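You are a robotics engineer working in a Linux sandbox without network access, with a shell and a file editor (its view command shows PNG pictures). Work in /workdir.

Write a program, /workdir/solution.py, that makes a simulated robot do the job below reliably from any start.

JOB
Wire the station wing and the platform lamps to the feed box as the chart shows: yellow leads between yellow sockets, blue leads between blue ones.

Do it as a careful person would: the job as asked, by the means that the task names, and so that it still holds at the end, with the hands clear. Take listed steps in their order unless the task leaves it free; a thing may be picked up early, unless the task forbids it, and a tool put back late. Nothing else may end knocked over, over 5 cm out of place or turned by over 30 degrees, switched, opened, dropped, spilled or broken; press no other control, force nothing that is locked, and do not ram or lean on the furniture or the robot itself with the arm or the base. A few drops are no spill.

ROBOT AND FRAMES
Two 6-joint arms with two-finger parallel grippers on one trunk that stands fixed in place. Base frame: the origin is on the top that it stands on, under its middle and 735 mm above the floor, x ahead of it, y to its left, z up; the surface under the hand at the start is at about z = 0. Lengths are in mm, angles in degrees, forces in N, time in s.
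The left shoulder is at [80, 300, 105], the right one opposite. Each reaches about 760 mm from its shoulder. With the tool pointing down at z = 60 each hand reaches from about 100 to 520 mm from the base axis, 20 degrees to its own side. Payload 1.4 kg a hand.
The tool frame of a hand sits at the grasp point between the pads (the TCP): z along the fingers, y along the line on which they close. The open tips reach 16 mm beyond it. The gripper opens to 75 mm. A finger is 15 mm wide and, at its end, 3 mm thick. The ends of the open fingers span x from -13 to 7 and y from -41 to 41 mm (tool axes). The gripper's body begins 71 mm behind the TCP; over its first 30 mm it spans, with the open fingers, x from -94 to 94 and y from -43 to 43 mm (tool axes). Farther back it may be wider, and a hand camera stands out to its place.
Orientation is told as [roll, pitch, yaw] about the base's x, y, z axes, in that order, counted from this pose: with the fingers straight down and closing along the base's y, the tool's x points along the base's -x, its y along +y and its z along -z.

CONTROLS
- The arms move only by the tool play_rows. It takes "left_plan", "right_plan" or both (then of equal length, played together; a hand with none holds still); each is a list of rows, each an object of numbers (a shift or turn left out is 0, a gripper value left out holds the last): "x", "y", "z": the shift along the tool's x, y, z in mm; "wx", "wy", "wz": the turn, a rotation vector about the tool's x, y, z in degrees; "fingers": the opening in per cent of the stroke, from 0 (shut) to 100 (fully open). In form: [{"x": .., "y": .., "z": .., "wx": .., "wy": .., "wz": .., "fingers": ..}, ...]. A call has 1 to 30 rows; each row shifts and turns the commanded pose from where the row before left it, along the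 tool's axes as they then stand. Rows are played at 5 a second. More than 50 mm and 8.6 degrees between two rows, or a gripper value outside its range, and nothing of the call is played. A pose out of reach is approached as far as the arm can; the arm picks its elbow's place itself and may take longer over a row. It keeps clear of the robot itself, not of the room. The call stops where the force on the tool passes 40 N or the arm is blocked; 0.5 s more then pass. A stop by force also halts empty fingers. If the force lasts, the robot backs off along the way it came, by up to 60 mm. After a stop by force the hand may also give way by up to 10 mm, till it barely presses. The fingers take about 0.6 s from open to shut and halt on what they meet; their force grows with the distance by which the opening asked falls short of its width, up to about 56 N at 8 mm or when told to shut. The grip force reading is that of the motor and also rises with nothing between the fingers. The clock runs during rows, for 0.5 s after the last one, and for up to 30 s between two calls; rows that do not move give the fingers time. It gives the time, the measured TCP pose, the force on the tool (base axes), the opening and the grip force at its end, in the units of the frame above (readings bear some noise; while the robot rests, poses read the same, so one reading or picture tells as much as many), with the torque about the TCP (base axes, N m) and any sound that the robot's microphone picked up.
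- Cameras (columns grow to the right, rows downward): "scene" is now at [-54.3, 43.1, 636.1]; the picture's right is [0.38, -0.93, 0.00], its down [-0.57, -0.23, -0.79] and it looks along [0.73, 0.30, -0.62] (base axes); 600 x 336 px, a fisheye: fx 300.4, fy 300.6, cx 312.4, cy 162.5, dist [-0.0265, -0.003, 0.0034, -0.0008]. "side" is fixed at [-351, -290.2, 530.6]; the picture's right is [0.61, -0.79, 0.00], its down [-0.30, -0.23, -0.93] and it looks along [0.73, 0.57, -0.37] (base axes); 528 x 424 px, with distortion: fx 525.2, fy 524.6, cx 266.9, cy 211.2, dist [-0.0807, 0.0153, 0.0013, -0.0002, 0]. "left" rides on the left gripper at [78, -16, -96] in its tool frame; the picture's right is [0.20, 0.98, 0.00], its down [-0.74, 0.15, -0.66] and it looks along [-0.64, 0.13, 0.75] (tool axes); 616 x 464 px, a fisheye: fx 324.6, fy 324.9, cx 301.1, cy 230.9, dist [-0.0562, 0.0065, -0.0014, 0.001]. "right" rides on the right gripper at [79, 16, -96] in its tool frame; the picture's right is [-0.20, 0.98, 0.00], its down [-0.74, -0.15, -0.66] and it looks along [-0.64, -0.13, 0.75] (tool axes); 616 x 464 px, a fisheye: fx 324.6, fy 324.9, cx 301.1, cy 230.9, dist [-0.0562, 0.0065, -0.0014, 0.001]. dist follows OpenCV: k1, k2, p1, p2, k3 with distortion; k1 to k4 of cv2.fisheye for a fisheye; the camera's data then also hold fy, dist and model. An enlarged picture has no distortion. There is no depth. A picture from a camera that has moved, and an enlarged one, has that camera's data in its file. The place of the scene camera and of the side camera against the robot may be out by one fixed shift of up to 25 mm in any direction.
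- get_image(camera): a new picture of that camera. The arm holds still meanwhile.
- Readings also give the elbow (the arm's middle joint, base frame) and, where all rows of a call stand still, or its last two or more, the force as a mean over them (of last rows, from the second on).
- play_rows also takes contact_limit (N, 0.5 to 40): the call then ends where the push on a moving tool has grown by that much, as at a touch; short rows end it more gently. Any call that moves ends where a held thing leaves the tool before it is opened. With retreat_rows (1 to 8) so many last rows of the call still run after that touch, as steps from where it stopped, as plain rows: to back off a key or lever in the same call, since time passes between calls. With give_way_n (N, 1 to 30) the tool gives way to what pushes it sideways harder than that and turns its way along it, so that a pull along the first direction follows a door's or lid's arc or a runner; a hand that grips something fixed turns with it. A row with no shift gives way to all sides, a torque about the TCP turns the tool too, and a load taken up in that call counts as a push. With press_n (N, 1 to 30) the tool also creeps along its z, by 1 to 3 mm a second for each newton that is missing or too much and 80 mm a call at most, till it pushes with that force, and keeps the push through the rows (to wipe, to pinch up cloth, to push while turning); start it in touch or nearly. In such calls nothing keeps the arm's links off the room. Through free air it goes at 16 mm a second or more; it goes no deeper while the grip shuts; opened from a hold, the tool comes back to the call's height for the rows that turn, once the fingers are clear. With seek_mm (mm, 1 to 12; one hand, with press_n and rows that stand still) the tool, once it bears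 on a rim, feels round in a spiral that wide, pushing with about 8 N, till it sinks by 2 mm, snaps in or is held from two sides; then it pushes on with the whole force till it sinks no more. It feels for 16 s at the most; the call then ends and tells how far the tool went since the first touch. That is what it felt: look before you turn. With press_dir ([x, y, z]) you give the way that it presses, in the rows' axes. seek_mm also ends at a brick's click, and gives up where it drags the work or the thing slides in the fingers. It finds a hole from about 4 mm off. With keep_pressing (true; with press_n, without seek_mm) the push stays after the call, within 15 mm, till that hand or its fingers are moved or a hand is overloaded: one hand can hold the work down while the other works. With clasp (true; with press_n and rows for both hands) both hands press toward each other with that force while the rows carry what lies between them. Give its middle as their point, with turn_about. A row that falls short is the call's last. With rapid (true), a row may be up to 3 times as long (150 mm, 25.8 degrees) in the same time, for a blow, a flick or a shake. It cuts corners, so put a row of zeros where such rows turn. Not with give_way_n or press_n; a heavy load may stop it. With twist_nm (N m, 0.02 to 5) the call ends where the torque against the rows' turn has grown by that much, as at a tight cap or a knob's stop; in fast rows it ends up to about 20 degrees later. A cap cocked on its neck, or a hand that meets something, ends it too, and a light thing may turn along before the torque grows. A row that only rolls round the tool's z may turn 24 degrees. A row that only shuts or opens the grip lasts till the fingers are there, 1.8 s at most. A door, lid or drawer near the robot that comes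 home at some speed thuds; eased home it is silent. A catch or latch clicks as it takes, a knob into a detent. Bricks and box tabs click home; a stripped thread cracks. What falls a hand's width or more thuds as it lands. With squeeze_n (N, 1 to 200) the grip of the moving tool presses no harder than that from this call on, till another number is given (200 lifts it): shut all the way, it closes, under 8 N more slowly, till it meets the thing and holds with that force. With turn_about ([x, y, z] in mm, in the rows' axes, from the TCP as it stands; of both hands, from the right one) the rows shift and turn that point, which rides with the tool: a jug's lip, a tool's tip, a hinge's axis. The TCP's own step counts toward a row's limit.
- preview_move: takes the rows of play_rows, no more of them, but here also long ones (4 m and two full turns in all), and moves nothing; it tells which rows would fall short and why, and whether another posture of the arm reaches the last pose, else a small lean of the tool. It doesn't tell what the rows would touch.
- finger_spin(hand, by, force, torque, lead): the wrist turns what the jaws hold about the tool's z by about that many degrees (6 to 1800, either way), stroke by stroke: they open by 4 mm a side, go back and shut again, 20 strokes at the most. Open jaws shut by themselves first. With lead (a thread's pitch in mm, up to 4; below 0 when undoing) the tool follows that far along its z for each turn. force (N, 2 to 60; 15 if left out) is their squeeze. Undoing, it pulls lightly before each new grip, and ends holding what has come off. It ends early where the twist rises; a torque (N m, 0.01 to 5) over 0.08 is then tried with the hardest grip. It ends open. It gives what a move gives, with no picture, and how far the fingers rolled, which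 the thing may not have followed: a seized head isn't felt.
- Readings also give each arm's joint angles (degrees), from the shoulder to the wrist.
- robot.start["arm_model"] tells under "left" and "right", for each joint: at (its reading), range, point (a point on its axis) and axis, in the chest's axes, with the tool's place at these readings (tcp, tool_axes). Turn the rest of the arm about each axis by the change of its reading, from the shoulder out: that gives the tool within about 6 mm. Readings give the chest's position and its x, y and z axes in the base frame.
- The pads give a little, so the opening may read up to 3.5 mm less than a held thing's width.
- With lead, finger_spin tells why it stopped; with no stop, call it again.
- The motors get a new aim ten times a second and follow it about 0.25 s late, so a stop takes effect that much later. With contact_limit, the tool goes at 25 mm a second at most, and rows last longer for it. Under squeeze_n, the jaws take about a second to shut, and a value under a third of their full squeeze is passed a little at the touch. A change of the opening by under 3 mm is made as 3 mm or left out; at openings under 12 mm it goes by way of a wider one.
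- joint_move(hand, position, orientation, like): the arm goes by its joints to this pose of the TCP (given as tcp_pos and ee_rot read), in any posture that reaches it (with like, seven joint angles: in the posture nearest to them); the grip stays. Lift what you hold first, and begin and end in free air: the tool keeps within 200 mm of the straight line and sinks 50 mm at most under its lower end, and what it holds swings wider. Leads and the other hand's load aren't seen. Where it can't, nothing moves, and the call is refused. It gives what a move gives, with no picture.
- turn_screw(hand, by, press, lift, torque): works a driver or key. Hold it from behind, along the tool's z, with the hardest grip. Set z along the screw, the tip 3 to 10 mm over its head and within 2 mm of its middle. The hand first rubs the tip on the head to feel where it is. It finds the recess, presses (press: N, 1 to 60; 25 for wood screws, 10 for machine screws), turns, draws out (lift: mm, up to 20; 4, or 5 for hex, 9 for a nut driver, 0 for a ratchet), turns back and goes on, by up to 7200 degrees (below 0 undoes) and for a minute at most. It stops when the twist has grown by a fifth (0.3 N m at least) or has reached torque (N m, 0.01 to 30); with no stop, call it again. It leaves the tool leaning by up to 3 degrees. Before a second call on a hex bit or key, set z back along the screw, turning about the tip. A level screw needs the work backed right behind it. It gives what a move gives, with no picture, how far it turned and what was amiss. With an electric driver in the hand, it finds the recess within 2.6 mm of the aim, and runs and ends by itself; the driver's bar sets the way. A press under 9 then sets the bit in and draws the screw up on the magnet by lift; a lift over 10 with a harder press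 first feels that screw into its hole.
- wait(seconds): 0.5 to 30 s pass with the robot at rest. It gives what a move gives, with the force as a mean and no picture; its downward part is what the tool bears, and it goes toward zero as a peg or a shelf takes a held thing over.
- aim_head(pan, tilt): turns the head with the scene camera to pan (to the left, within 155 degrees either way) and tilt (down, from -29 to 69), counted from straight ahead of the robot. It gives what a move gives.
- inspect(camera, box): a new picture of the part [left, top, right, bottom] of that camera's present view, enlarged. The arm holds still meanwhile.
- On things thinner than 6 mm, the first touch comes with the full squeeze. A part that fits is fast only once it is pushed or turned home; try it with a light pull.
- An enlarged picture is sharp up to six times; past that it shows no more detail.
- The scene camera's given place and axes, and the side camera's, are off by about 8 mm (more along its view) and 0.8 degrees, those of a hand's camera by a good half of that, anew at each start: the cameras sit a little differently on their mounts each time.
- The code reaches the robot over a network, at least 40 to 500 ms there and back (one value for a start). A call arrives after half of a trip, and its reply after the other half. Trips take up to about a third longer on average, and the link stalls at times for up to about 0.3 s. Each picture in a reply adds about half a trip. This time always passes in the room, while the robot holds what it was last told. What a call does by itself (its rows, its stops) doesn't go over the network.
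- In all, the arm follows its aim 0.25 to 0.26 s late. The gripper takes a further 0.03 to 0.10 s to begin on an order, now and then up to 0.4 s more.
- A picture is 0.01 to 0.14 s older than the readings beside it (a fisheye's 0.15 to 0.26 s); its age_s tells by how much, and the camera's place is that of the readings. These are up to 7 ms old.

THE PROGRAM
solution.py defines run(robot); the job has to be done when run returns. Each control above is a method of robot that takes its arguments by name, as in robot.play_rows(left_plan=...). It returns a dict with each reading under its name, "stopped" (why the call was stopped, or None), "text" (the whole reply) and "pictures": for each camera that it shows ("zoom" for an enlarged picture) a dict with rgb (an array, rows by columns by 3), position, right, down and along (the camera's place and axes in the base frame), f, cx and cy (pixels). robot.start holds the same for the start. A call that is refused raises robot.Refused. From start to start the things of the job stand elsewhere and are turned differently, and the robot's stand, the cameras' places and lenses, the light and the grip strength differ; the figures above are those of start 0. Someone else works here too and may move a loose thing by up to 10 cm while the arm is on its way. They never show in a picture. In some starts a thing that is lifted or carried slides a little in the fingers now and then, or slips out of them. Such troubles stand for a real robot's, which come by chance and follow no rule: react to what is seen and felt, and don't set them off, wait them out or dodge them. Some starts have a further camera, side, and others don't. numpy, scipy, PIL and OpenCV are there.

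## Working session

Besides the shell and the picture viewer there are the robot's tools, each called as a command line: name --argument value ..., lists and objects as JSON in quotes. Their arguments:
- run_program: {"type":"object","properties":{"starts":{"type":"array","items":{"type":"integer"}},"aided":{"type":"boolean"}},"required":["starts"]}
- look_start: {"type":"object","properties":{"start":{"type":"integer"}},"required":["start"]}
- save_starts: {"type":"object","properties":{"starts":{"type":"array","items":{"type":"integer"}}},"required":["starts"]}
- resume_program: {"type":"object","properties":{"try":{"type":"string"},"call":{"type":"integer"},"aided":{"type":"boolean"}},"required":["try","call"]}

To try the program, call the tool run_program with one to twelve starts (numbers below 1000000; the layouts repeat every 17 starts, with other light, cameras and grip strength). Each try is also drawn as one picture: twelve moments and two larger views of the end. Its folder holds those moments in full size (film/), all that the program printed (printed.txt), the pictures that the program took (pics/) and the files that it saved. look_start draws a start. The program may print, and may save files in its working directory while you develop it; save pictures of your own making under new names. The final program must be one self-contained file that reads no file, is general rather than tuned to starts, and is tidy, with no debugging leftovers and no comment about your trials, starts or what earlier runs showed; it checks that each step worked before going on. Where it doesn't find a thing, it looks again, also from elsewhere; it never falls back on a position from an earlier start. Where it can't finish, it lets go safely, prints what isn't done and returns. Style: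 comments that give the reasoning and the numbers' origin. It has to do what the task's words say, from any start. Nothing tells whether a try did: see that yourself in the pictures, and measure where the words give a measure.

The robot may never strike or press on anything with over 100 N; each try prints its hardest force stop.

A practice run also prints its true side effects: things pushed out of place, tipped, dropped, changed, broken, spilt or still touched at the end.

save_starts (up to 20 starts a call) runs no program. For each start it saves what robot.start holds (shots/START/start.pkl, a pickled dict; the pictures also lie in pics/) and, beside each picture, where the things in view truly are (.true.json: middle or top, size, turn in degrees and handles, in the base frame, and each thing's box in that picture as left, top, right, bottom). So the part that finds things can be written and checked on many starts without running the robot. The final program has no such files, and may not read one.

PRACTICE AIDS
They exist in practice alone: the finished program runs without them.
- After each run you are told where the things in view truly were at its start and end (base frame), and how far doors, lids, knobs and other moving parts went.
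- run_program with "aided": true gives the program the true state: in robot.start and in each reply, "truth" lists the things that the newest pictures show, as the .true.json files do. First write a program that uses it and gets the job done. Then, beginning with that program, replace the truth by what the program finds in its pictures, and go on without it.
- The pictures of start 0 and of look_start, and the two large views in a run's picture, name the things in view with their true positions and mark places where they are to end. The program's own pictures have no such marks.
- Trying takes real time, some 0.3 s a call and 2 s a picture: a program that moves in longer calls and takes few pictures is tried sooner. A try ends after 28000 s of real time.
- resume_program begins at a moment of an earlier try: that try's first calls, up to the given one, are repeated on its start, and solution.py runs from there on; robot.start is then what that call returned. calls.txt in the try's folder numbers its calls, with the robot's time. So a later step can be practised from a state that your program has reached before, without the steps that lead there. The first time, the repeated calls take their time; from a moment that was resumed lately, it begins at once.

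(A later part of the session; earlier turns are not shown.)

```bash
cd /workdir; ls; wc -l src/*.py; cat build.py
```

```text
__pycache__
aims.pkl
aimset.py
ba.pkl
brief.py
brief.sh
build.py
cal0.pkl
cal7.pkl
callat.py
carve.py
carve2.py
clut.py
core.py
cross.py
des.py
dev.py
drops.py
ds.py
dsheet.py
edit.py
ent.py
f3.py
fit0.py
fl.py
fp.py
fs.py
held.py
held_ref.pkl
hv.py
ins.py
last.sh
layouts.pkl
lnd.py
loopa.py
meta.py
obs.pkl
pics
piv.py
piv2.py
piv3.py
pv4.py
pv5.py
reach.py
resume.json
runs
sheet.py
shots
solution.py
src
src_ctx10
src_ctx2
src_ctx3
src_ctx4
src_ctx5
src_ctx6
src_ctx7
src_ctx8
src_ctx9
start0
surv.py
sv.py
t1.py
t10.py
t11.py
t12.py
t13.py
t14.py
t15.py
t16.py
t17.py
t18.py
t19.py
t2.py
t20.py
t21.py
t22.py
t23.py
t24.py
t25.py
t26.py
t3.py
t30.py
t31.py
t32.py
t32_52.pkl
t32_67.pkl
t33.py
t34.py
t4.py
t40.py
t5.py
t6.py
t7.py
t8.py
t9.py
tips.py
v
views.pkl
wall.py
    95 src/devlib.py
   138 src/p1_geometry.py
   206 src/p2_board.py
   240 src/p3_arm.py
   133 src/p4_plug.py
   191 src/p5_hand.py
    79 src/p6_survey.py
   521 src/p7_work.py
   113 src/p7_xcord.py
   291 src/p8_job.py
    82 src/track.py
    57 src/x1.py
    21 src/x10.py
    12 src/x11.py
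     5 src/x12.py
    18 src/x13.py
    16 src/x2.py
    12 src/x3.py
    26 src/x4.py
    44 src/x5.py
    30 src/x6.py
     7 src/x7.py
    32 src/x8.py
    14 src/x9.py
    14 src/x_common.py
    22 src/x_drop.py
    22 src/x_help.py
     1 src/x_limit.py
    58 src/x_resume.py
  2500 total
import sys,glob,re
parts=sorted(glob.glob('/workdir/src/p[0-9]_*.py'))
src=''.join(open(p).read() for p in parts)
open('/workdir/core.py','w').write(src)
if sys.argv[1:]==['final']:
    src=''.join(l for l in src.splitlines(True) if not re.match(r'\s*(say|say_if|dump)\(',l) and '# DEV' not in l)
else:
    for extra in sys.argv[1:]: src+='\n\n'+open(extra).read()
open('/workdir/solution.py','w').write(src)
```

```bash
cd /workdir; cat src/p8_job.py
```

```text
# ---------------------------------------------------------------- the job

CHART = (("STATION WING", "WING"), ("PLATFORM", "LAMPS"))
# Ever wider searches for plugs: how far the parked arm swings, in case that it hides one,
# and the least mark that counts, in case that cords lie across one.
SEARCHES = ((0, 1.35), (-40, 1.35), (25, 1.15), (0, 0.95))


def gap(a, b):
    """How unlike two poses of a plug are, in mm; a degree counts as half of one."""
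    return (np.linalg.norm(apply(a, MIDDLE) - apply(b, MIDDLE))
            + abs(wrapped(heading_of(a[:3, 0]) - heading_of(b[:3, 0]))) / 2)


class End:
    """One end of a lead, and the socket that it is meant for."""

    def __init__(self, plug, pair, colour):
        self.plug, self.seen = plug, True  # where its plug was last seen lying, and whether that was just now
        self.pair, self.socket = pair, socket_place(pair, colour)
        self.depth = None  # how deep the hand left it in the socket; 0 if the hand got there but cannot tell
        self.stands = False  # whether it is seen to be there
        self.tries, self.nudges, self.pushes = 0, 0, 0  # how often it was gone for, nudged free and pushed once more
        self.failed = []  # the grips that came to nothing where it lies now
        self.before = None  # the head's map from before it was last lifted
        self.reached = False  # whether it was then taken to the socket
        self.lost = False  # whether to go by its cord if it is not seen
        self.fetches, self.holds = 0, []  # how often it was to be fetched by its cord, and where that was taken hold of

    @property
    def home(self):
        return self.depth is not None and self.depth > HOME

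    @property
    def done(self):
        return self.stands and self.home

    @property
    def astray(self):
        """Whether its plug was lost at the socket, or lies where the fingers do not get it."""
        return not self.stands and self.fetches < 6 and (len(self.failed) > 2 if self.seen else self.lost and not self.home)

    @property
    def at_feed_box(self):
        return abs(self.socket[1]) < STRIP

    @property
    def hemmed_in(self):
        """Whether its plug lies so near the board that the fingers could not get it once cords hang there."""
        x, y, _ = apply(self.plug, MIDDLE)
        return x > -64 and abs(y) < END


class Lead:
    def __init__(self, colour, plugs, pairs):
        """Seen along the plugs, the left one goes to the left socket; the other way round,
        the cord would twist into a loop over the sockets."""
        plugs = plugs if apply(inverse(plugs[0]), plugs[1][:3, 3])[1] < 0 else plugs[::-1]
        self.colour, self.handled = colour, False
        self.ends = [End(plug, pair, colour) for plug, pair in zip(plugs, sorted(pairs, key=PAIRS.get, reverse=True))]

    @property
    def loose(self):
        return [end for end in self.ends if not end.stands]

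    @property
    def anchor(self):
        """Where its cord is fast, if anywhere."""
        return next((end.socket for end in self.ends if end.stands), None)

    def unlikeness(self, plugs):
        """How unlikely it is that its loose plugs now lie there (None: are not seen). A lead that the hand has
        left alone lies as before, or was shifted as a whole; the square root lets one plug go far."""
        before = [end.plug for end in self.loose]
        cost = sum(15 if new is None else np.sqrt(gap(new, old)) * (0.5 if self.handled else 1)
                   for new, old in zip(plugs, before))
        if len(plugs) == 2 and plugs[0] is not None and plugs[1] is not None:
            cost = min(cost, 7 + 2 * np.sqrt(gap(plugs[0] @ inverse(before[0]) @ before[1], plugs[1])))
        return cost


def pair_up(colour, plugs):
    """The two leads of a colour. A lead is laid out doubled, with its plugs side by side.
    The one whose cord lies farther left goes to the station, which is on the left."""
    def apart(a, b):
        return min(gap(a @ pose(place=(0, side, 0)), b) for side in (-40, 40))

    order = min(permutations(plugs, 4), key=lambda p: apart(*p[:2]) + apart(*p[2:]))
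    couples = sorted((order[:2], order[2:]), key=lambda couple: -apply(couple[0], (-150, 0, 0))[1])
    return [Lead(colour, couple, pairs) for couple, pairs in zip(couples, CHART)]


class Job:
    def __init__(self, robot):
        self.robot, self.arm, self.survey = robot, Arm(robot), Survey(robot)
        self.hand = self.picker = None
        self.leads = []
        self.missed = []  # the poses at which the hand found no plug to hold

    def park_right_hand(self):
        """The right hand has no part in the job; it goes up and back, clear of the cords."""
        start = self.robot.start
        roll, pitch, yaw = start["right_ee_rot"]
        tool = pose(turn(yaw * EZ) @ turn(pitch * EY) @ turn(roll * EX) @ DOWN, start["right_tcp_pos"])
        step = inverse(tool) @ pose(turn(-30 * EY) @ DOWN, (310, -300, 300))
        count = int(max(np.linalg.norm(step[:3, 3]) / 30, np.linalg.norm(turn_of(step)) / 6)) + 1
        self.robot.play_rows(right_plan=rows_for(step, count))

    def prepare(self):
        self.park_right_hand()
        q = self.arm.q
        self.arm.sweep([np.r_[q[0], PARKED[1:]], PARKED])
        if not self.survey.find_board():
            raise Trouble("the board was not found")
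        say('board', self.survey.board[:3, 3], heading_of(self.survey.board[:3, 0]))
        self.hand = Hand(self.robot, self.arm, self.survey.board)
        self.picker = Picker(self.hand)
        if not self.hand.calibrate():
            raise Trouble("the hand's camera did not find the board")

    def ends(self):
        return [(lead, end) for lead in self.leads for end in lead.ends]

    def lying(self):
        return [(lead, end) for lead, end in self.ends() if end.seen and not end.stands]

    def loose_plugs(self, colour, count, least):
        """The poses of up to `count` lying plugs. A place loses credit each time that nothing was got there."""
        marked = [(mark - 0.15 * sum(gap(plug, other) < 12 for other in self.missed), plug)
                  for plug, mark in self.survey.plugs(colour, count + (1 if least > 1.3 else 4), self.hand.taken)]
        plugs = []
        for mark, plug in sorted(marked, key=lambda pair: -pair[0]):
            if mark > least and all(np.linalg.norm(apply(plug, MIDDLE) - apply(other, MIDDLE)) > 11 for other in plugs):
                plugs.append(plug)
        return plugs[:count]

    def look(self, swing, least):
        """Sees which plugs stand in their sockets, finds the loose ones anew and tells each to its lead."""
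        parked = PARKED + (swing, 0, 0, 0, 0, 0)
        if not self.hand.travel(parked):
            self.arm.grip(75)  # in case that a cord has caught on the fingers
            self.hand.travel(parked)
        self.survey.look()
        for lead, end in self.ends():
            end.stands = end.depth is not None and self.survey.filled(end.socket, lead.colour) > (0.2 if end.depth else 0.55)
        self.hand.taken = [end.socket for _, end in self.ends() if end.stands]
        for colour in OUTSIDE:
            leads = [lead for lead in self.leads if lead.colour == colour]
            loose = [end for lead in leads for end in lead.loose]
            if not leads:
                plugs = self.loose_plugs(colour, 4, least)
                self.leads += pair_up(colour, plugs) if len(plugs) == 4 else []
            elif loose:
                plugs, first = self.loose_plugs(colour, len(loose), least), len(leads[0].loose)
                order = min(permutations(plugs + [None] * (len(loose) - len(plugs))),
                            key=lambda p: leads[0].unlikeness(p[:first]) + leads[1].unlikeness(p[first:]))
                for end, plug in zip(loose, order):
                    end.seen = plug is not None
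                    end.plug = plug if end.seen else end.plug
                    say_if(not end.seen, 'NOTE unseen', colour, end.pair)
                for lead in leads:
                    lead.handled &= not all(end.seen for end in lead.loose)

    def obstacles(self, end):
        return self.hand.obstacles(other.plug for _, other in self.lying() if other is not end)

    def turn_of_hand(self, end):
        """The heading that the hand should have at this end's socket. A plug's cord arches to the hand's side,
        along the feed box, and would come down on the other pair's sockets. So the pair that is filled first
        gets a hand turned by 40 degrees, which lays its cords to the front: the one that the arm can reach so."""
        wish = 40 * np.sign(heading_of(-self.hand.foot()))
        return wish if end.at_feed_box and wish * end.socket[1] < 0 else 0

    def turn_at_feed_box(self, end):
        """The feed box comes last, and each of its pairs is filled from the middle outwards."""
        return 300 + 120 * (self.turn_of_hand(end) == 0) + 1.5 * abs(end.socket[1])

    def rank(self, lead, end):
        """The order of the ends. Those for the station and the platform come first, the lead nearest the board
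        first, while no cords hang there; and so does any plug that has to be got away from the board."""
        if not end.at_feed_box or end.hemmed_in:
            return -0.6 * max(other.plug[0, 3] for other in lead.loose)
        return self.turn_at_feed_box(end)

    def choose(self):
        """The next step, if there is one."""
        for lead, end in self.ends():
            if end.stands and not end.done and end.pushes < 2:
                return partial(self.seat, lead, end)
            if end.astray:
                return partial(self.fetch, lead, end)
        best = (np.inf, None)
        for lead, end in sorted(self.lying(), key=lambda pair: self.rank(*pair)):
            cost = self.rank(lead, end) + 12 * end.tries ** 2
            if end.tries < 12 and cost < best[0]:
                effort, grip, leeway = self.picker.best_grip(end.plug, lead.colour, self.obstacles(end), self.survey.top, end.failed)
                say('    option', lead.colour, end.pair, apply(end.plug, MIDDLE).round(0), round(heading_of(end.plug[:3, 0])), round(cost), np.round(effort), grip, round(leeway, 1))
                cost += min(effort, 200) / 5
                if grip is not None and cost < best[0]:
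                    best = (cost, partial(self.plug_in, lead, end, grip, leeway))
        return best[1]

    def make_room(self, end, leeway):
        """Nudges this end's plug or a neighbour, if that gives the fingers more room; tells whether it did."""
        def leeway_after(moved, way):
            plugs = {other: shifted(other.plug, -way * (other is moved) * EX) for _, other in self.lying()}
            plug = plugs.pop(end)
            obstacles = self.hand.obstacles(plugs.values())
            return max(self.picker.leeway(plug, hold(tilt), obstacles) for tilt in TILTS)

        options = [(min(leeway_after(other, way), 9) - way / 20, lead, other, way) for lead, other in self.lying()
                   if np.linalg.norm((other.plug - end.plug)[:3, 3]) < 50 for way in (6, 9, 12, 15, 20)]
        after, lead, other, way = max(options, key=lambda option: option[0], default=(-99, None, None, 0))
        if after > leeway + 1:
            lead.handled = True
            end.nudges += 1
            self.picker.nudge(other.plug, lead.colour, way, self.obstacles(other))
        return after > leeway + 1

    def plug_in(self, lead, end, grip, leeway):
        say('PLUG', lead.colour, end.pair, apply(end.plug, MIDDLE).round(0), round(heading_of(end.plug[:3, 0])), grip, round(leeway, 1), self.arm.reply['t'])
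        end.tries += 1
        lead.handled = True
        try:
            # After three nudges, every other try is a grip, however tight.
            if leeway < 2.5 and (end.nudges < 3 or end.tries % 2) and self.make_room(end, leeway):
                return
            self.picker.grasp(end.plug, lead.colour, grip)
        except Trouble:
            end.failed.append(grip)
            self.missed.append(end.plug)
            raise
        end.failed, end.before, end.reached, end.lost = [], self.survey.top, False, False
        later = end.at_feed_box and end.hemmed_in and any(
            self.rank(*pair) < self.turn_at_feed_box(end) for pair in self.lying() if pair[1] is not end)
        if self.picker.make_ready(end.plug, lead.colour, grip, self.obstacles(end), self.survey.top, lead.anchor, end.socket, later):
            end.depth, end.pushes, end.reached, end.lost = 0, 0, True, True
            wish = self.turn_of_hand(end)
            end.depth = Plugger(self.picker, end.socket, lead.colour).insert(wish, end.at_feed_box and not wish)

    def seat(self, lead, end):
        end.pushes += 1
        # A plug that stands by itself is about half way in, if not more.
        end.depth = Plugger(self.picker, end.socket, lead.colour).seat(max(end.depth, 7), end.pushes == 2)
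        end.lost = lead.handled = True

    def fetch(self, lead, end):
        say('PLUG fetch', lead.colour, end.pair, end.seen, self.arm.reply['t'])
        end.fetches += 1
        end.lost, end.failed, lead.handled = False, [], True
        place = end.socket if end.reached and not end.seen else apply(end.plug, MIDDLE)
        Fetcher(self.picker, self.survey, lead.colour, place).fetch(end.before, end.holds)
        end.lost = True

    def undone(self):
        done = [(end.pair, lead.colour) for lead, end in self.ends() if end.done]
        return [f"{colour} at {pair}" for pairs in CHART for pair in pairs for colour in OUTSIDE if (pair, colour) not in done]

    def work(self):
        """Looks, takes a step and looks again, till all plugs are seen to stand or no search finds anything to do."""
        search = 0
        while search < len(SEARCHES):
            say_if(search, 'NOTE search', search)
            self.look(*SEARCHES[search])
            snapshot(self)  # DEV
            if not self.undone():
                break
            if self.arm.reply['t'] > LIMIT: break  # DEV
            for _, end in self.ends():
                end.lost |= search == len(SEARCHES) - 1
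            step = self.choose()
            search = 0 if step else search + 1
            try:
                if step:
                    step()
            except (Trouble, self.robot.Refused) as trouble:
                say('TROUBLE', trouble)
                self.picker.put_back()


def run(robot):
    job = Job(robot)
    try:
        job.prepare()
        job.work()
    except (Trouble, robot.Refused) as trouble:
        print("Stopped:", trouble)
    say('FINAL', [(end.pair[:1] + lead.colour[0], round(float(end.depth or 0), 1)) for lead, end in job.ends()])
    print("Not plugged in: " + ", ".join(job.undone()) if job.undone() else "All eight plugs are home.")
```

```bash
cd /workdir; sed -n 1,270p src/p7_work.py
```

```text
# ---------------------------------------------------------------- picking up and putting down
# A plug lies flat but goes in upright, so the hand must turn by 90 degrees with it. It holds the
# plug leaning back as far as its body allows, and then stands 56 degrees from upright at the socket.

TILT = 34.0
TILTS = (TILT, 25, 15, 5, -5, -15, -25)
FAR_TILT = -38  # reaches 60 mm farther, but the camera all but lies on the table
OPEN = 22.0   # 4.5 mm of play beside a plug, and clear of its neighbour 34 mm away
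HOVER = 16.0  # the fingertips then pass 5 mm over a lying plug
DRAW = 35.0   # as much cord as has to lie straight to pass between the fingers


def hold(tilt=TILT, reverse=False, shy=0.0):
    """A lying plug's pose in the tool's frame when the open fingertips touch the table on both sides of it.
    Its pin points to the camera's side unless `reverse`. At full tilt the fingers end 5 mm short of
    its shoulder: the pads then hold 16 mm of the body, which keeps it from pivoting under the push.
    To get past a neighbour, the hand can shy away from one side by some mm, and lean twice as many degrees."""
    axes = turn(-tilt * EY) @ turn((180 - 2 * shy) * EX)
    lowest = max(-axes[:, 2] @ corner for corner in product((7, -8), (-OPEN / 2, OPEN / 2), [16]))
    middle = axes @ (0.24 * tilt - 1.9, shy, AXIS_HEIGHT - lowest)
    axes = axes @ turn(180 * reverse * EZ)
    return pose(axes, middle - axes @ MIDDLE)


def around(plug):
    return apply(plug, [(PIN + 3, 0, 0), (-40, 0, 0), (-13, 15, 0), (-13, -15, 0)])


class Picker:
    """Gets a lying plug into the fingers at full tilt."""

    def __init__(self, hand):
        self.hand, self.arm, self.calibration = hand, hand.arm, hand.calibration
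        self.held = None    # the pose of the plug in the fingers, in the tool's frame
        self.seen = None    # the same in the camera's frame, once it has been measured
        self.origin = None  # the tool's pose where the fingers shut

    def leeway(self, plug, grip, obstacles, room=3.0):
        """How far the hand keeps off the obstacles with this grip; below 0 also where it cannot reach."""
        tool = flat(plug) @ inverse(grip)
        # Bent beyond 152 degrees, the elbow folds the hand against the arm's own foot.
        unfolded = 152 - self.calibration.joints(tool)[2]
        if min(self.hand.room(tool), unfolded) < room or self.hand.room(shifted(tool, HOVER * EZ)) < 0:
            return -99
        return clearance(tool, OPEN, obstacles)

    def best_grip(self, plug, colour, obstacles, top, failed=()):
        """The cost, the arguments for `hold` and the leeway of the easiest grip on this plug."""
        options = []
        for tilt, reverse in product((*TILTS, FAR_TILT), (False, True)):
            detour = 250 if tilt == FAR_TILT else 60 if reverse else 0 if tilt == TILT else 15
            detour += sum(30 for old in failed if abs(old[0] - tilt) < 15 and old[1] == reverse)
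            for shy in (0, 2, -2):
                leeway = self.leeway(plug, hold(tilt, reverse, shy), obstacles)
                if leeway == -99 and not shy:
                    break
                tool = flat(plug) @ inverse(hold(tilt, reverse, shy))
                risk = top.clutter(tool, plug, colour) + self.hand.stretch(self.calibration.joints(tool))
                options.append((detour + abs(tilt - 15) / 5 + 4 * abs(shy) + 6 * max(4 - leeway, 0) ** 1.5 + risk,
                                (tilt, reverse, shy), leeway))
        return min(options, default=(np.inf, None, -99))

    def free_place(self, plug, colour, grip, obstacles, top, anchor, socket):
        """The nearest pose to which the plug can be carried with this grip, and where it can be held at
        full tilt. `anchor` is where its cord is fast, if anywhere, and `socket` where it is to go."""
        tilt, reverse, _ = grip
        heading, bend, foot, options = heading_of(plug[:3, 0]), top.bend(plug, colour), self.hand.foot(), []
        say('  bend', round(bend))
        for x, y, by in product(range(-290, -89, 20), range(-300, 301, 20), range(-180, 180, 10)):
            place = np.array([x, y, AXIS_HEIGHT])
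            if anchor is None or np.linalg.norm(place - anchor) < 370:
                # The cord bends least if the plug swings about a point a finger's length behind it.
                swing = apply(plug, MIDDLE - 60 * EX) + (60 + DRAW / 2) * towards(heading + by)
                # The arm works best from 220 to 420 mm out.
                awkward = max(abs(np.linalg.norm((place - foot)[:2]) - 320) - 100, 0)
                # If the plug then has to come back by 250 mm, its cord curls up under it and lands on the socket.
                astray = max(abs(y - socket[1]) - 220, 0)
                options.append((np.linalg.norm(place - swing) + 1.3 * abs(by - bend) + 1.5 * awkward + 3 * astray, place, by))
        best = (np.inf, None)
        for cost, place, by in sorted(options, key=lambda option: option[0]):
            if cost > best[0]:
                break
            target = lying(place, heading + by)
            # After a reversed grip the hand has to let go, and the cord then undoes up to half of the turn.
            then = [(0, hold(15)), (-np.clip(by / 2, -40, 40), hold(15))] if reverse else [(0, hold())]
            needs = [(0, hold(tilt, reverse)), *then, (0, hold(tilt, reverse) @ pose(place=(DRAW, 0, -10)))]
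            if all(self.leeway(lying(place, heading + by + more), need, obstacles, 6) > 7 for more, need in needs):
                tool = target @ inverse(hold())
                cost += top.clutter(tool, plug, colour, 10) + 8 * self.hand.stretch(self.calibration.joints(tool))
                best = min(best, (cost, target), key=lambda b: b[0])
        if best[1] is None:
            raise Trouble("there is no free place to turn the plug at")
        return best[1]

    def go_over(self, tool, height, margin=40):
        """Travels to that height over this pose of the tool."""
        q = self.calibration.joints(tool)
        if self.hand.room(tool) < -5 or not self.hand.travel(self.hand.corrected(q, tool, shifted(tool, height * EZ)), margin):
            raise Trouble("the hand cannot get there")

    def see_lying(self, guesses, colour):
        """The pose of the plug that lies near one of these poses, as the hand's camera sees it."""
        camera = self.hand.camera()
        close = self.hand.enlarged(camera, np.concatenate([around(guess) for guess in guesses]))
        plug, merit, height = None, 0, apply(guesses[0], MIDDLE)[2]
        starts = [(0, 0, 0), *((*by, 0) for by in ((6, 0), (-6, 0), (0, 4), (0, -4))),
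                  (0, 0, 14), (0, 0, -14), (12, 0, 0), (-12, 0, 0)]
        for roll, (along, aside, by), guess in product((0, 30), starts, guesses):
            start = lying(apply(guess, MIDDLE + (along, aside, 0)), heading_of(guess[:3, 0]) + by) @ pose(turn(roll * EX))
            fit, share = fit_plug(close, camera, start, colour, (8, 5, 10, 5, 5, 4), self.hand.past_fingers)
            # A fit that floats over the table or sinks into it has most likely caught the wrong edges.
            share -= 0.02 * max(abs(apply(fit, MIDDLE)[2] - height) - 3, 0)
            if share > merit:
                plug, merit = fit, share
            if merit > 0.72:
                break
        say('  lying', merit and apply(plug, MIDDLE).round(1), merit and round(heading_of(plug[:3, 0])), merit and np.degrees(plug[2, :2]).round(0), round(merit, 2), (roll, along, aside, by))
        dump('lying', close, camera=camera, guesses=guesses, colour=colour, tool=self.hand.tool(), width=self.arm.width, fit=plug, share=merit)
        if merit < 0.3:
            raise Trouble("the plug is not clearly seen")
        return plug

    def find(self, plug, colour):
        """Looks for the plug from above; the head's camera may have had it some mm wrong, or it was moved."""
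        wide, camera, _ = self.hand.look()
        middle, heading = apply(plug, MIDDLE), heading_of(plug[:3, 0])
        top = TopView([wide], self.hand.camera(), middle - 80, middle + 80)
        found = [apply(p, MIDDLE) for p, *_ in top.plugs(colour, 0.65) if abs(p[:3, 0] @ plug[:3, 0]) > 0.9]
        nearest = min(found, key=lambda place: np.linalg.norm(place - middle), default=middle)
        dump('find', wide, camera=camera, plug=plug, colour=colour)
        # Its twin lies 40 mm away.
        if np.linalg.norm(nearest - middle) > 18 + self.hand.stretch(self.arm.q):
            nearest = middle
        return self.see_lying([lying(nearest, heading), lying(middle, heading)], colour)

    def land(self, plug, colour, grip, width):
        """Sets the fingertips down on the table so that the plug lies at `grip` in the tool's frame.
        They hover, looking and correcting, till the slanting way down will pass on either side of
        the plug's widest line and end at the right point of its length."""
        arm, hand = self.arm, self.hand
        # Open fingers hide less of the plug, but if they shut on the way down they could pinch a hanging cord.
        arm.grip(60 if width else 0)
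        self.go_over(flat(plug) @ inverse(grip), 52)
        plug = self.find(plug, colour)
        arm.grip(width)
        goal = arm.q
        for attempt in range(6):
            axes = flat(plug)[:3, :3]
            up = axes @ (hand.rising(plug) @ axes * (HOVER, HOVER - AXIS_HEIGHT, HOVER))
            # The shoulder will also turn the hand on the way down, by up to 7 degrees.
            lean = self.calibration.tool(raised(self.calibration.joints(flat(plug) @ inverse(grip)), HOVER), 0)[:3, :3]
            wanted = pose(lean, apply(plug, MIDDLE) + up - lean @ apply(grip, MIDDLE))
            goal = hand.corrected(goal, hand.tool(), wanted, 1 if attempt < 2 else 0.7)
            if not hand.arrive(goal):
                raise Trouble("the hand met something over the plug")
            plug = self.see_lying([plug], colour)
            miss = apply(hand.tool() @ grip, MIDDLE) - apply(plug, MIDDLE) - up
            along, aside, _ = (miss - miss[2] * hand.rising(plug)) @ axes
            say('  hover', round(along, 1), round(aside, 1), round(miss[2], 1))
            if max(abs(along) - 0.5, abs(aside), abs(miss[2]) - 3.5) < 1.3 + 0.3 * attempt:
                # Pressed onto the table, leaning fingers would skid forward; so they come down by steps.
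                for short in (3, 0, -2):
                    height = apply(hand.tool() @ grip, MIDDLE)[2] - apply(plug, MIDDLE)[2]
                    if height > 1.3:
                        hand.sink(height - short)
                say('  landed', (apply(hand.tool() @ grip, MIDDLE) - apply(plug, MIDDLE)) @ flat(plug)[:3, :3], arm.reply['left_contact_force'])
                return plug
        raise Trouble("the fingers do not come to rest beside the plug")

    def nudge(self, plug, colour, way, obstacles):
        """Draws a plug so far away from the board with the shut fingers."""
        arm, hand, middle, skin = self.arm, self.hand, apply(plug, MIDDLE), skin_of([plug])
        # The tips, 6 mm thick, go down just behind the plug, or midway between its flat top and the box's face.
        behind = skin[np.abs(skin[:, 1] - middle[1]) < 9, 0].max() + 5
        tip = np.array([min(behind, (middle[0] + FRONT) / 2 + 2), middle[1], 0])
        tall = obstacles[obstacles[:, 2] > DECK + 4]
        tools = [pose(turn(-15 * EY) @ turn(heading * EZ) @ turn(-tilt * EY) @ turn(180 * EX), tip) @ pose(place=-16 * EZ)
                 for heading in (90, -90) for tilt in (0, 10, -10, 20, -20)]
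        tool = max(tools, key=lambda t: min(hand.room(t), 8) + min(clearance(t, 0, tall), 3))
        say('  NUDGE', way, tip, [round(hand.room(t)) for t in tools], round(hand.room(tool)), round(clearance(tool, 0, tall), 1))
        grip = inverse(tool) @ flat(plug)
        plug = self.land(plug, colour, grip, 0)
        # The soft wrist trails by some mm, so the readings have to tell when the stroke is done.
        goal, end = raised(arm.q, -6), apply(plug, MIDDLE)[0] - way + 6.4 + 3
        for _ in range(15):
            left = apply(hand.tool(), 16 * EZ)[0] - end
            say('  stroke', round(left, 1), apply(hand.tool(), 16 * EZ), arm.reply['left_contact_force'])
            if left < 1.5:
                break
            goal = hand.corrected(goal, hand.tool(), shifted(hand.tool(), -max(0.6 * left, 3) * EX))
            arm.sweep([goal], 1, 5)
        dump('nudged', hand.picture())
        self.lift()

    def lift(self):
        """Lifts the hand off the table: first with the shoulder alone, then up and away from the board."""
        self.hand.sink(-12)
        self.hand.shift(35 * EZ - 8 * EX)

    def shut(self, grip, colour):
        self.arm.grip(0)
        self.held, self.seen, self.origin = grip, None, self.hand.tool()
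        say('  grip', self.arm.width, self.arm.reply['t'])
        self.lift()
        self.see_held(colour)

    def see_held(self, colour, close=None):
        """Measures how the plug sits in the fingers; it may have slid or turned since the last look."""
        # The pads give, so the body's 11 to 13 mm read as 9.5 to 12.
        if self.arm.width < 7.5:
            self.held = None
            raise Trouble("the plug is not in the fingers")
        mount = self.calibration.mount()
        close = close or self.hand.enlarged(mount, around(self.held))

        def clear(points):
            return (np.abs(points[:, 1]) < 4) | (points @ (0.83, 0, 0.56) > 16)

        def fit(start, near, lowering=3):
            return fit_plug(close, mount, start, colour, (10, 8, 2, 4, 2, lowering), clear, near)

        def better(a, b):
            return b if b[1] > a[1] else a

        # Gloss on the plug can make it look smaller, and so farther off. Hence it counts as being where it was
        # last seen, unless that fits clearly worse; and a new fit is tried nearer to the camera as well.
        best = kept = (None, 0) if self.seen is None else fit(mount @ self.seen, True, 0.1)
        if kept[1] < 0.75:
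            best = (self.held, 0)
            for lower, shift, roll, pivot in product((0, 4), (0, -4, 4, 9), (0, 30), (0, -7, 7, -15)):
                best = better(best, fit(self.held @ pose(turn(pivot * EY) @ turn(roll * EX), (shift, 0, -lower)), False))
                if best[1] > 0.82:
                    break
            rough, sight = best[0], unit(apply(best[0], MIDDLE) - mount[:3, 3])
            for nearer, shift in product((4, 8), (0, -1, 1)):
                best = better(best, fit(shifted(rough, -nearer * sight) @ pose(place=shift * nearer / 8 * EX), True))
            best = best if best[1] > kept[1] + 0.1 else kept
        say('  held', best[1] and turn_of(inverse(hold()) @ best[0]).round(0), best[1] and (apply(inverse(hold()) @ best[0], MIDDLE) - MIDDLE).round(1), round(best[1], 2), self.arm.width, 'kept' if best is kept else 'new')
        dump('held', close, camera=mount, guess=self.held, colour=colour, width=self.arm.width, fit=best[0], share=best[1])
        if best[1] < 0.4:
            raise Trouble("the plug in the fingers is not clearly seen")
        self.held, self.seen = best[0], inverse(mount) @ best[0]

    def sits_well(self):
        """Whether the held plug's shoulder stands clear of the fingertips, with enough of its body between them.
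        With the hand over 62 degrees from upright at the socket, its camera would touch the table."""
        along, _, up = apply(inverse(hold()) @ self.held, MIDDLE) - MIDDLE
        return -4.5 < along < 5.5 and -5 < up < 4 and 42 < np.degrees(np.arccos(self.held[2, 0])) < 62 and self.arm.width < 13.2

    def put_down(self, tool, draw=DRAW):
        """Brings the hand down at this pose, till the fingertips bear on the table. On the way it draws the plug
        forward, low over the table: a cord that bent aside would get under a finger and tip the plug up."""
        behind = shifted(tool, -draw * flat(tool @ self.held)[:3, 0])
        self.go_over(behind, 30, 20)
        low = [raised(self.calibration.joints(place), 10) for place in (behind, tool)]
        self.arm.sweep(low, 3, 12)
        self.hand.arrive(low[1])
        self.hand.sink(13 + 3 * self.hand.give())  # 3 mm for the calibration's doubt, and 3 N

    def let_go(self, width=OPEN):
        self.arm.release(width)
        self.held = None
        self.lift()

    def put_back(self):
        """Ends a step that went wrong: whatever is in the fingers goes back to where it was taken from."""
        with suppress(Trouble):
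            if self.held is not None:
```

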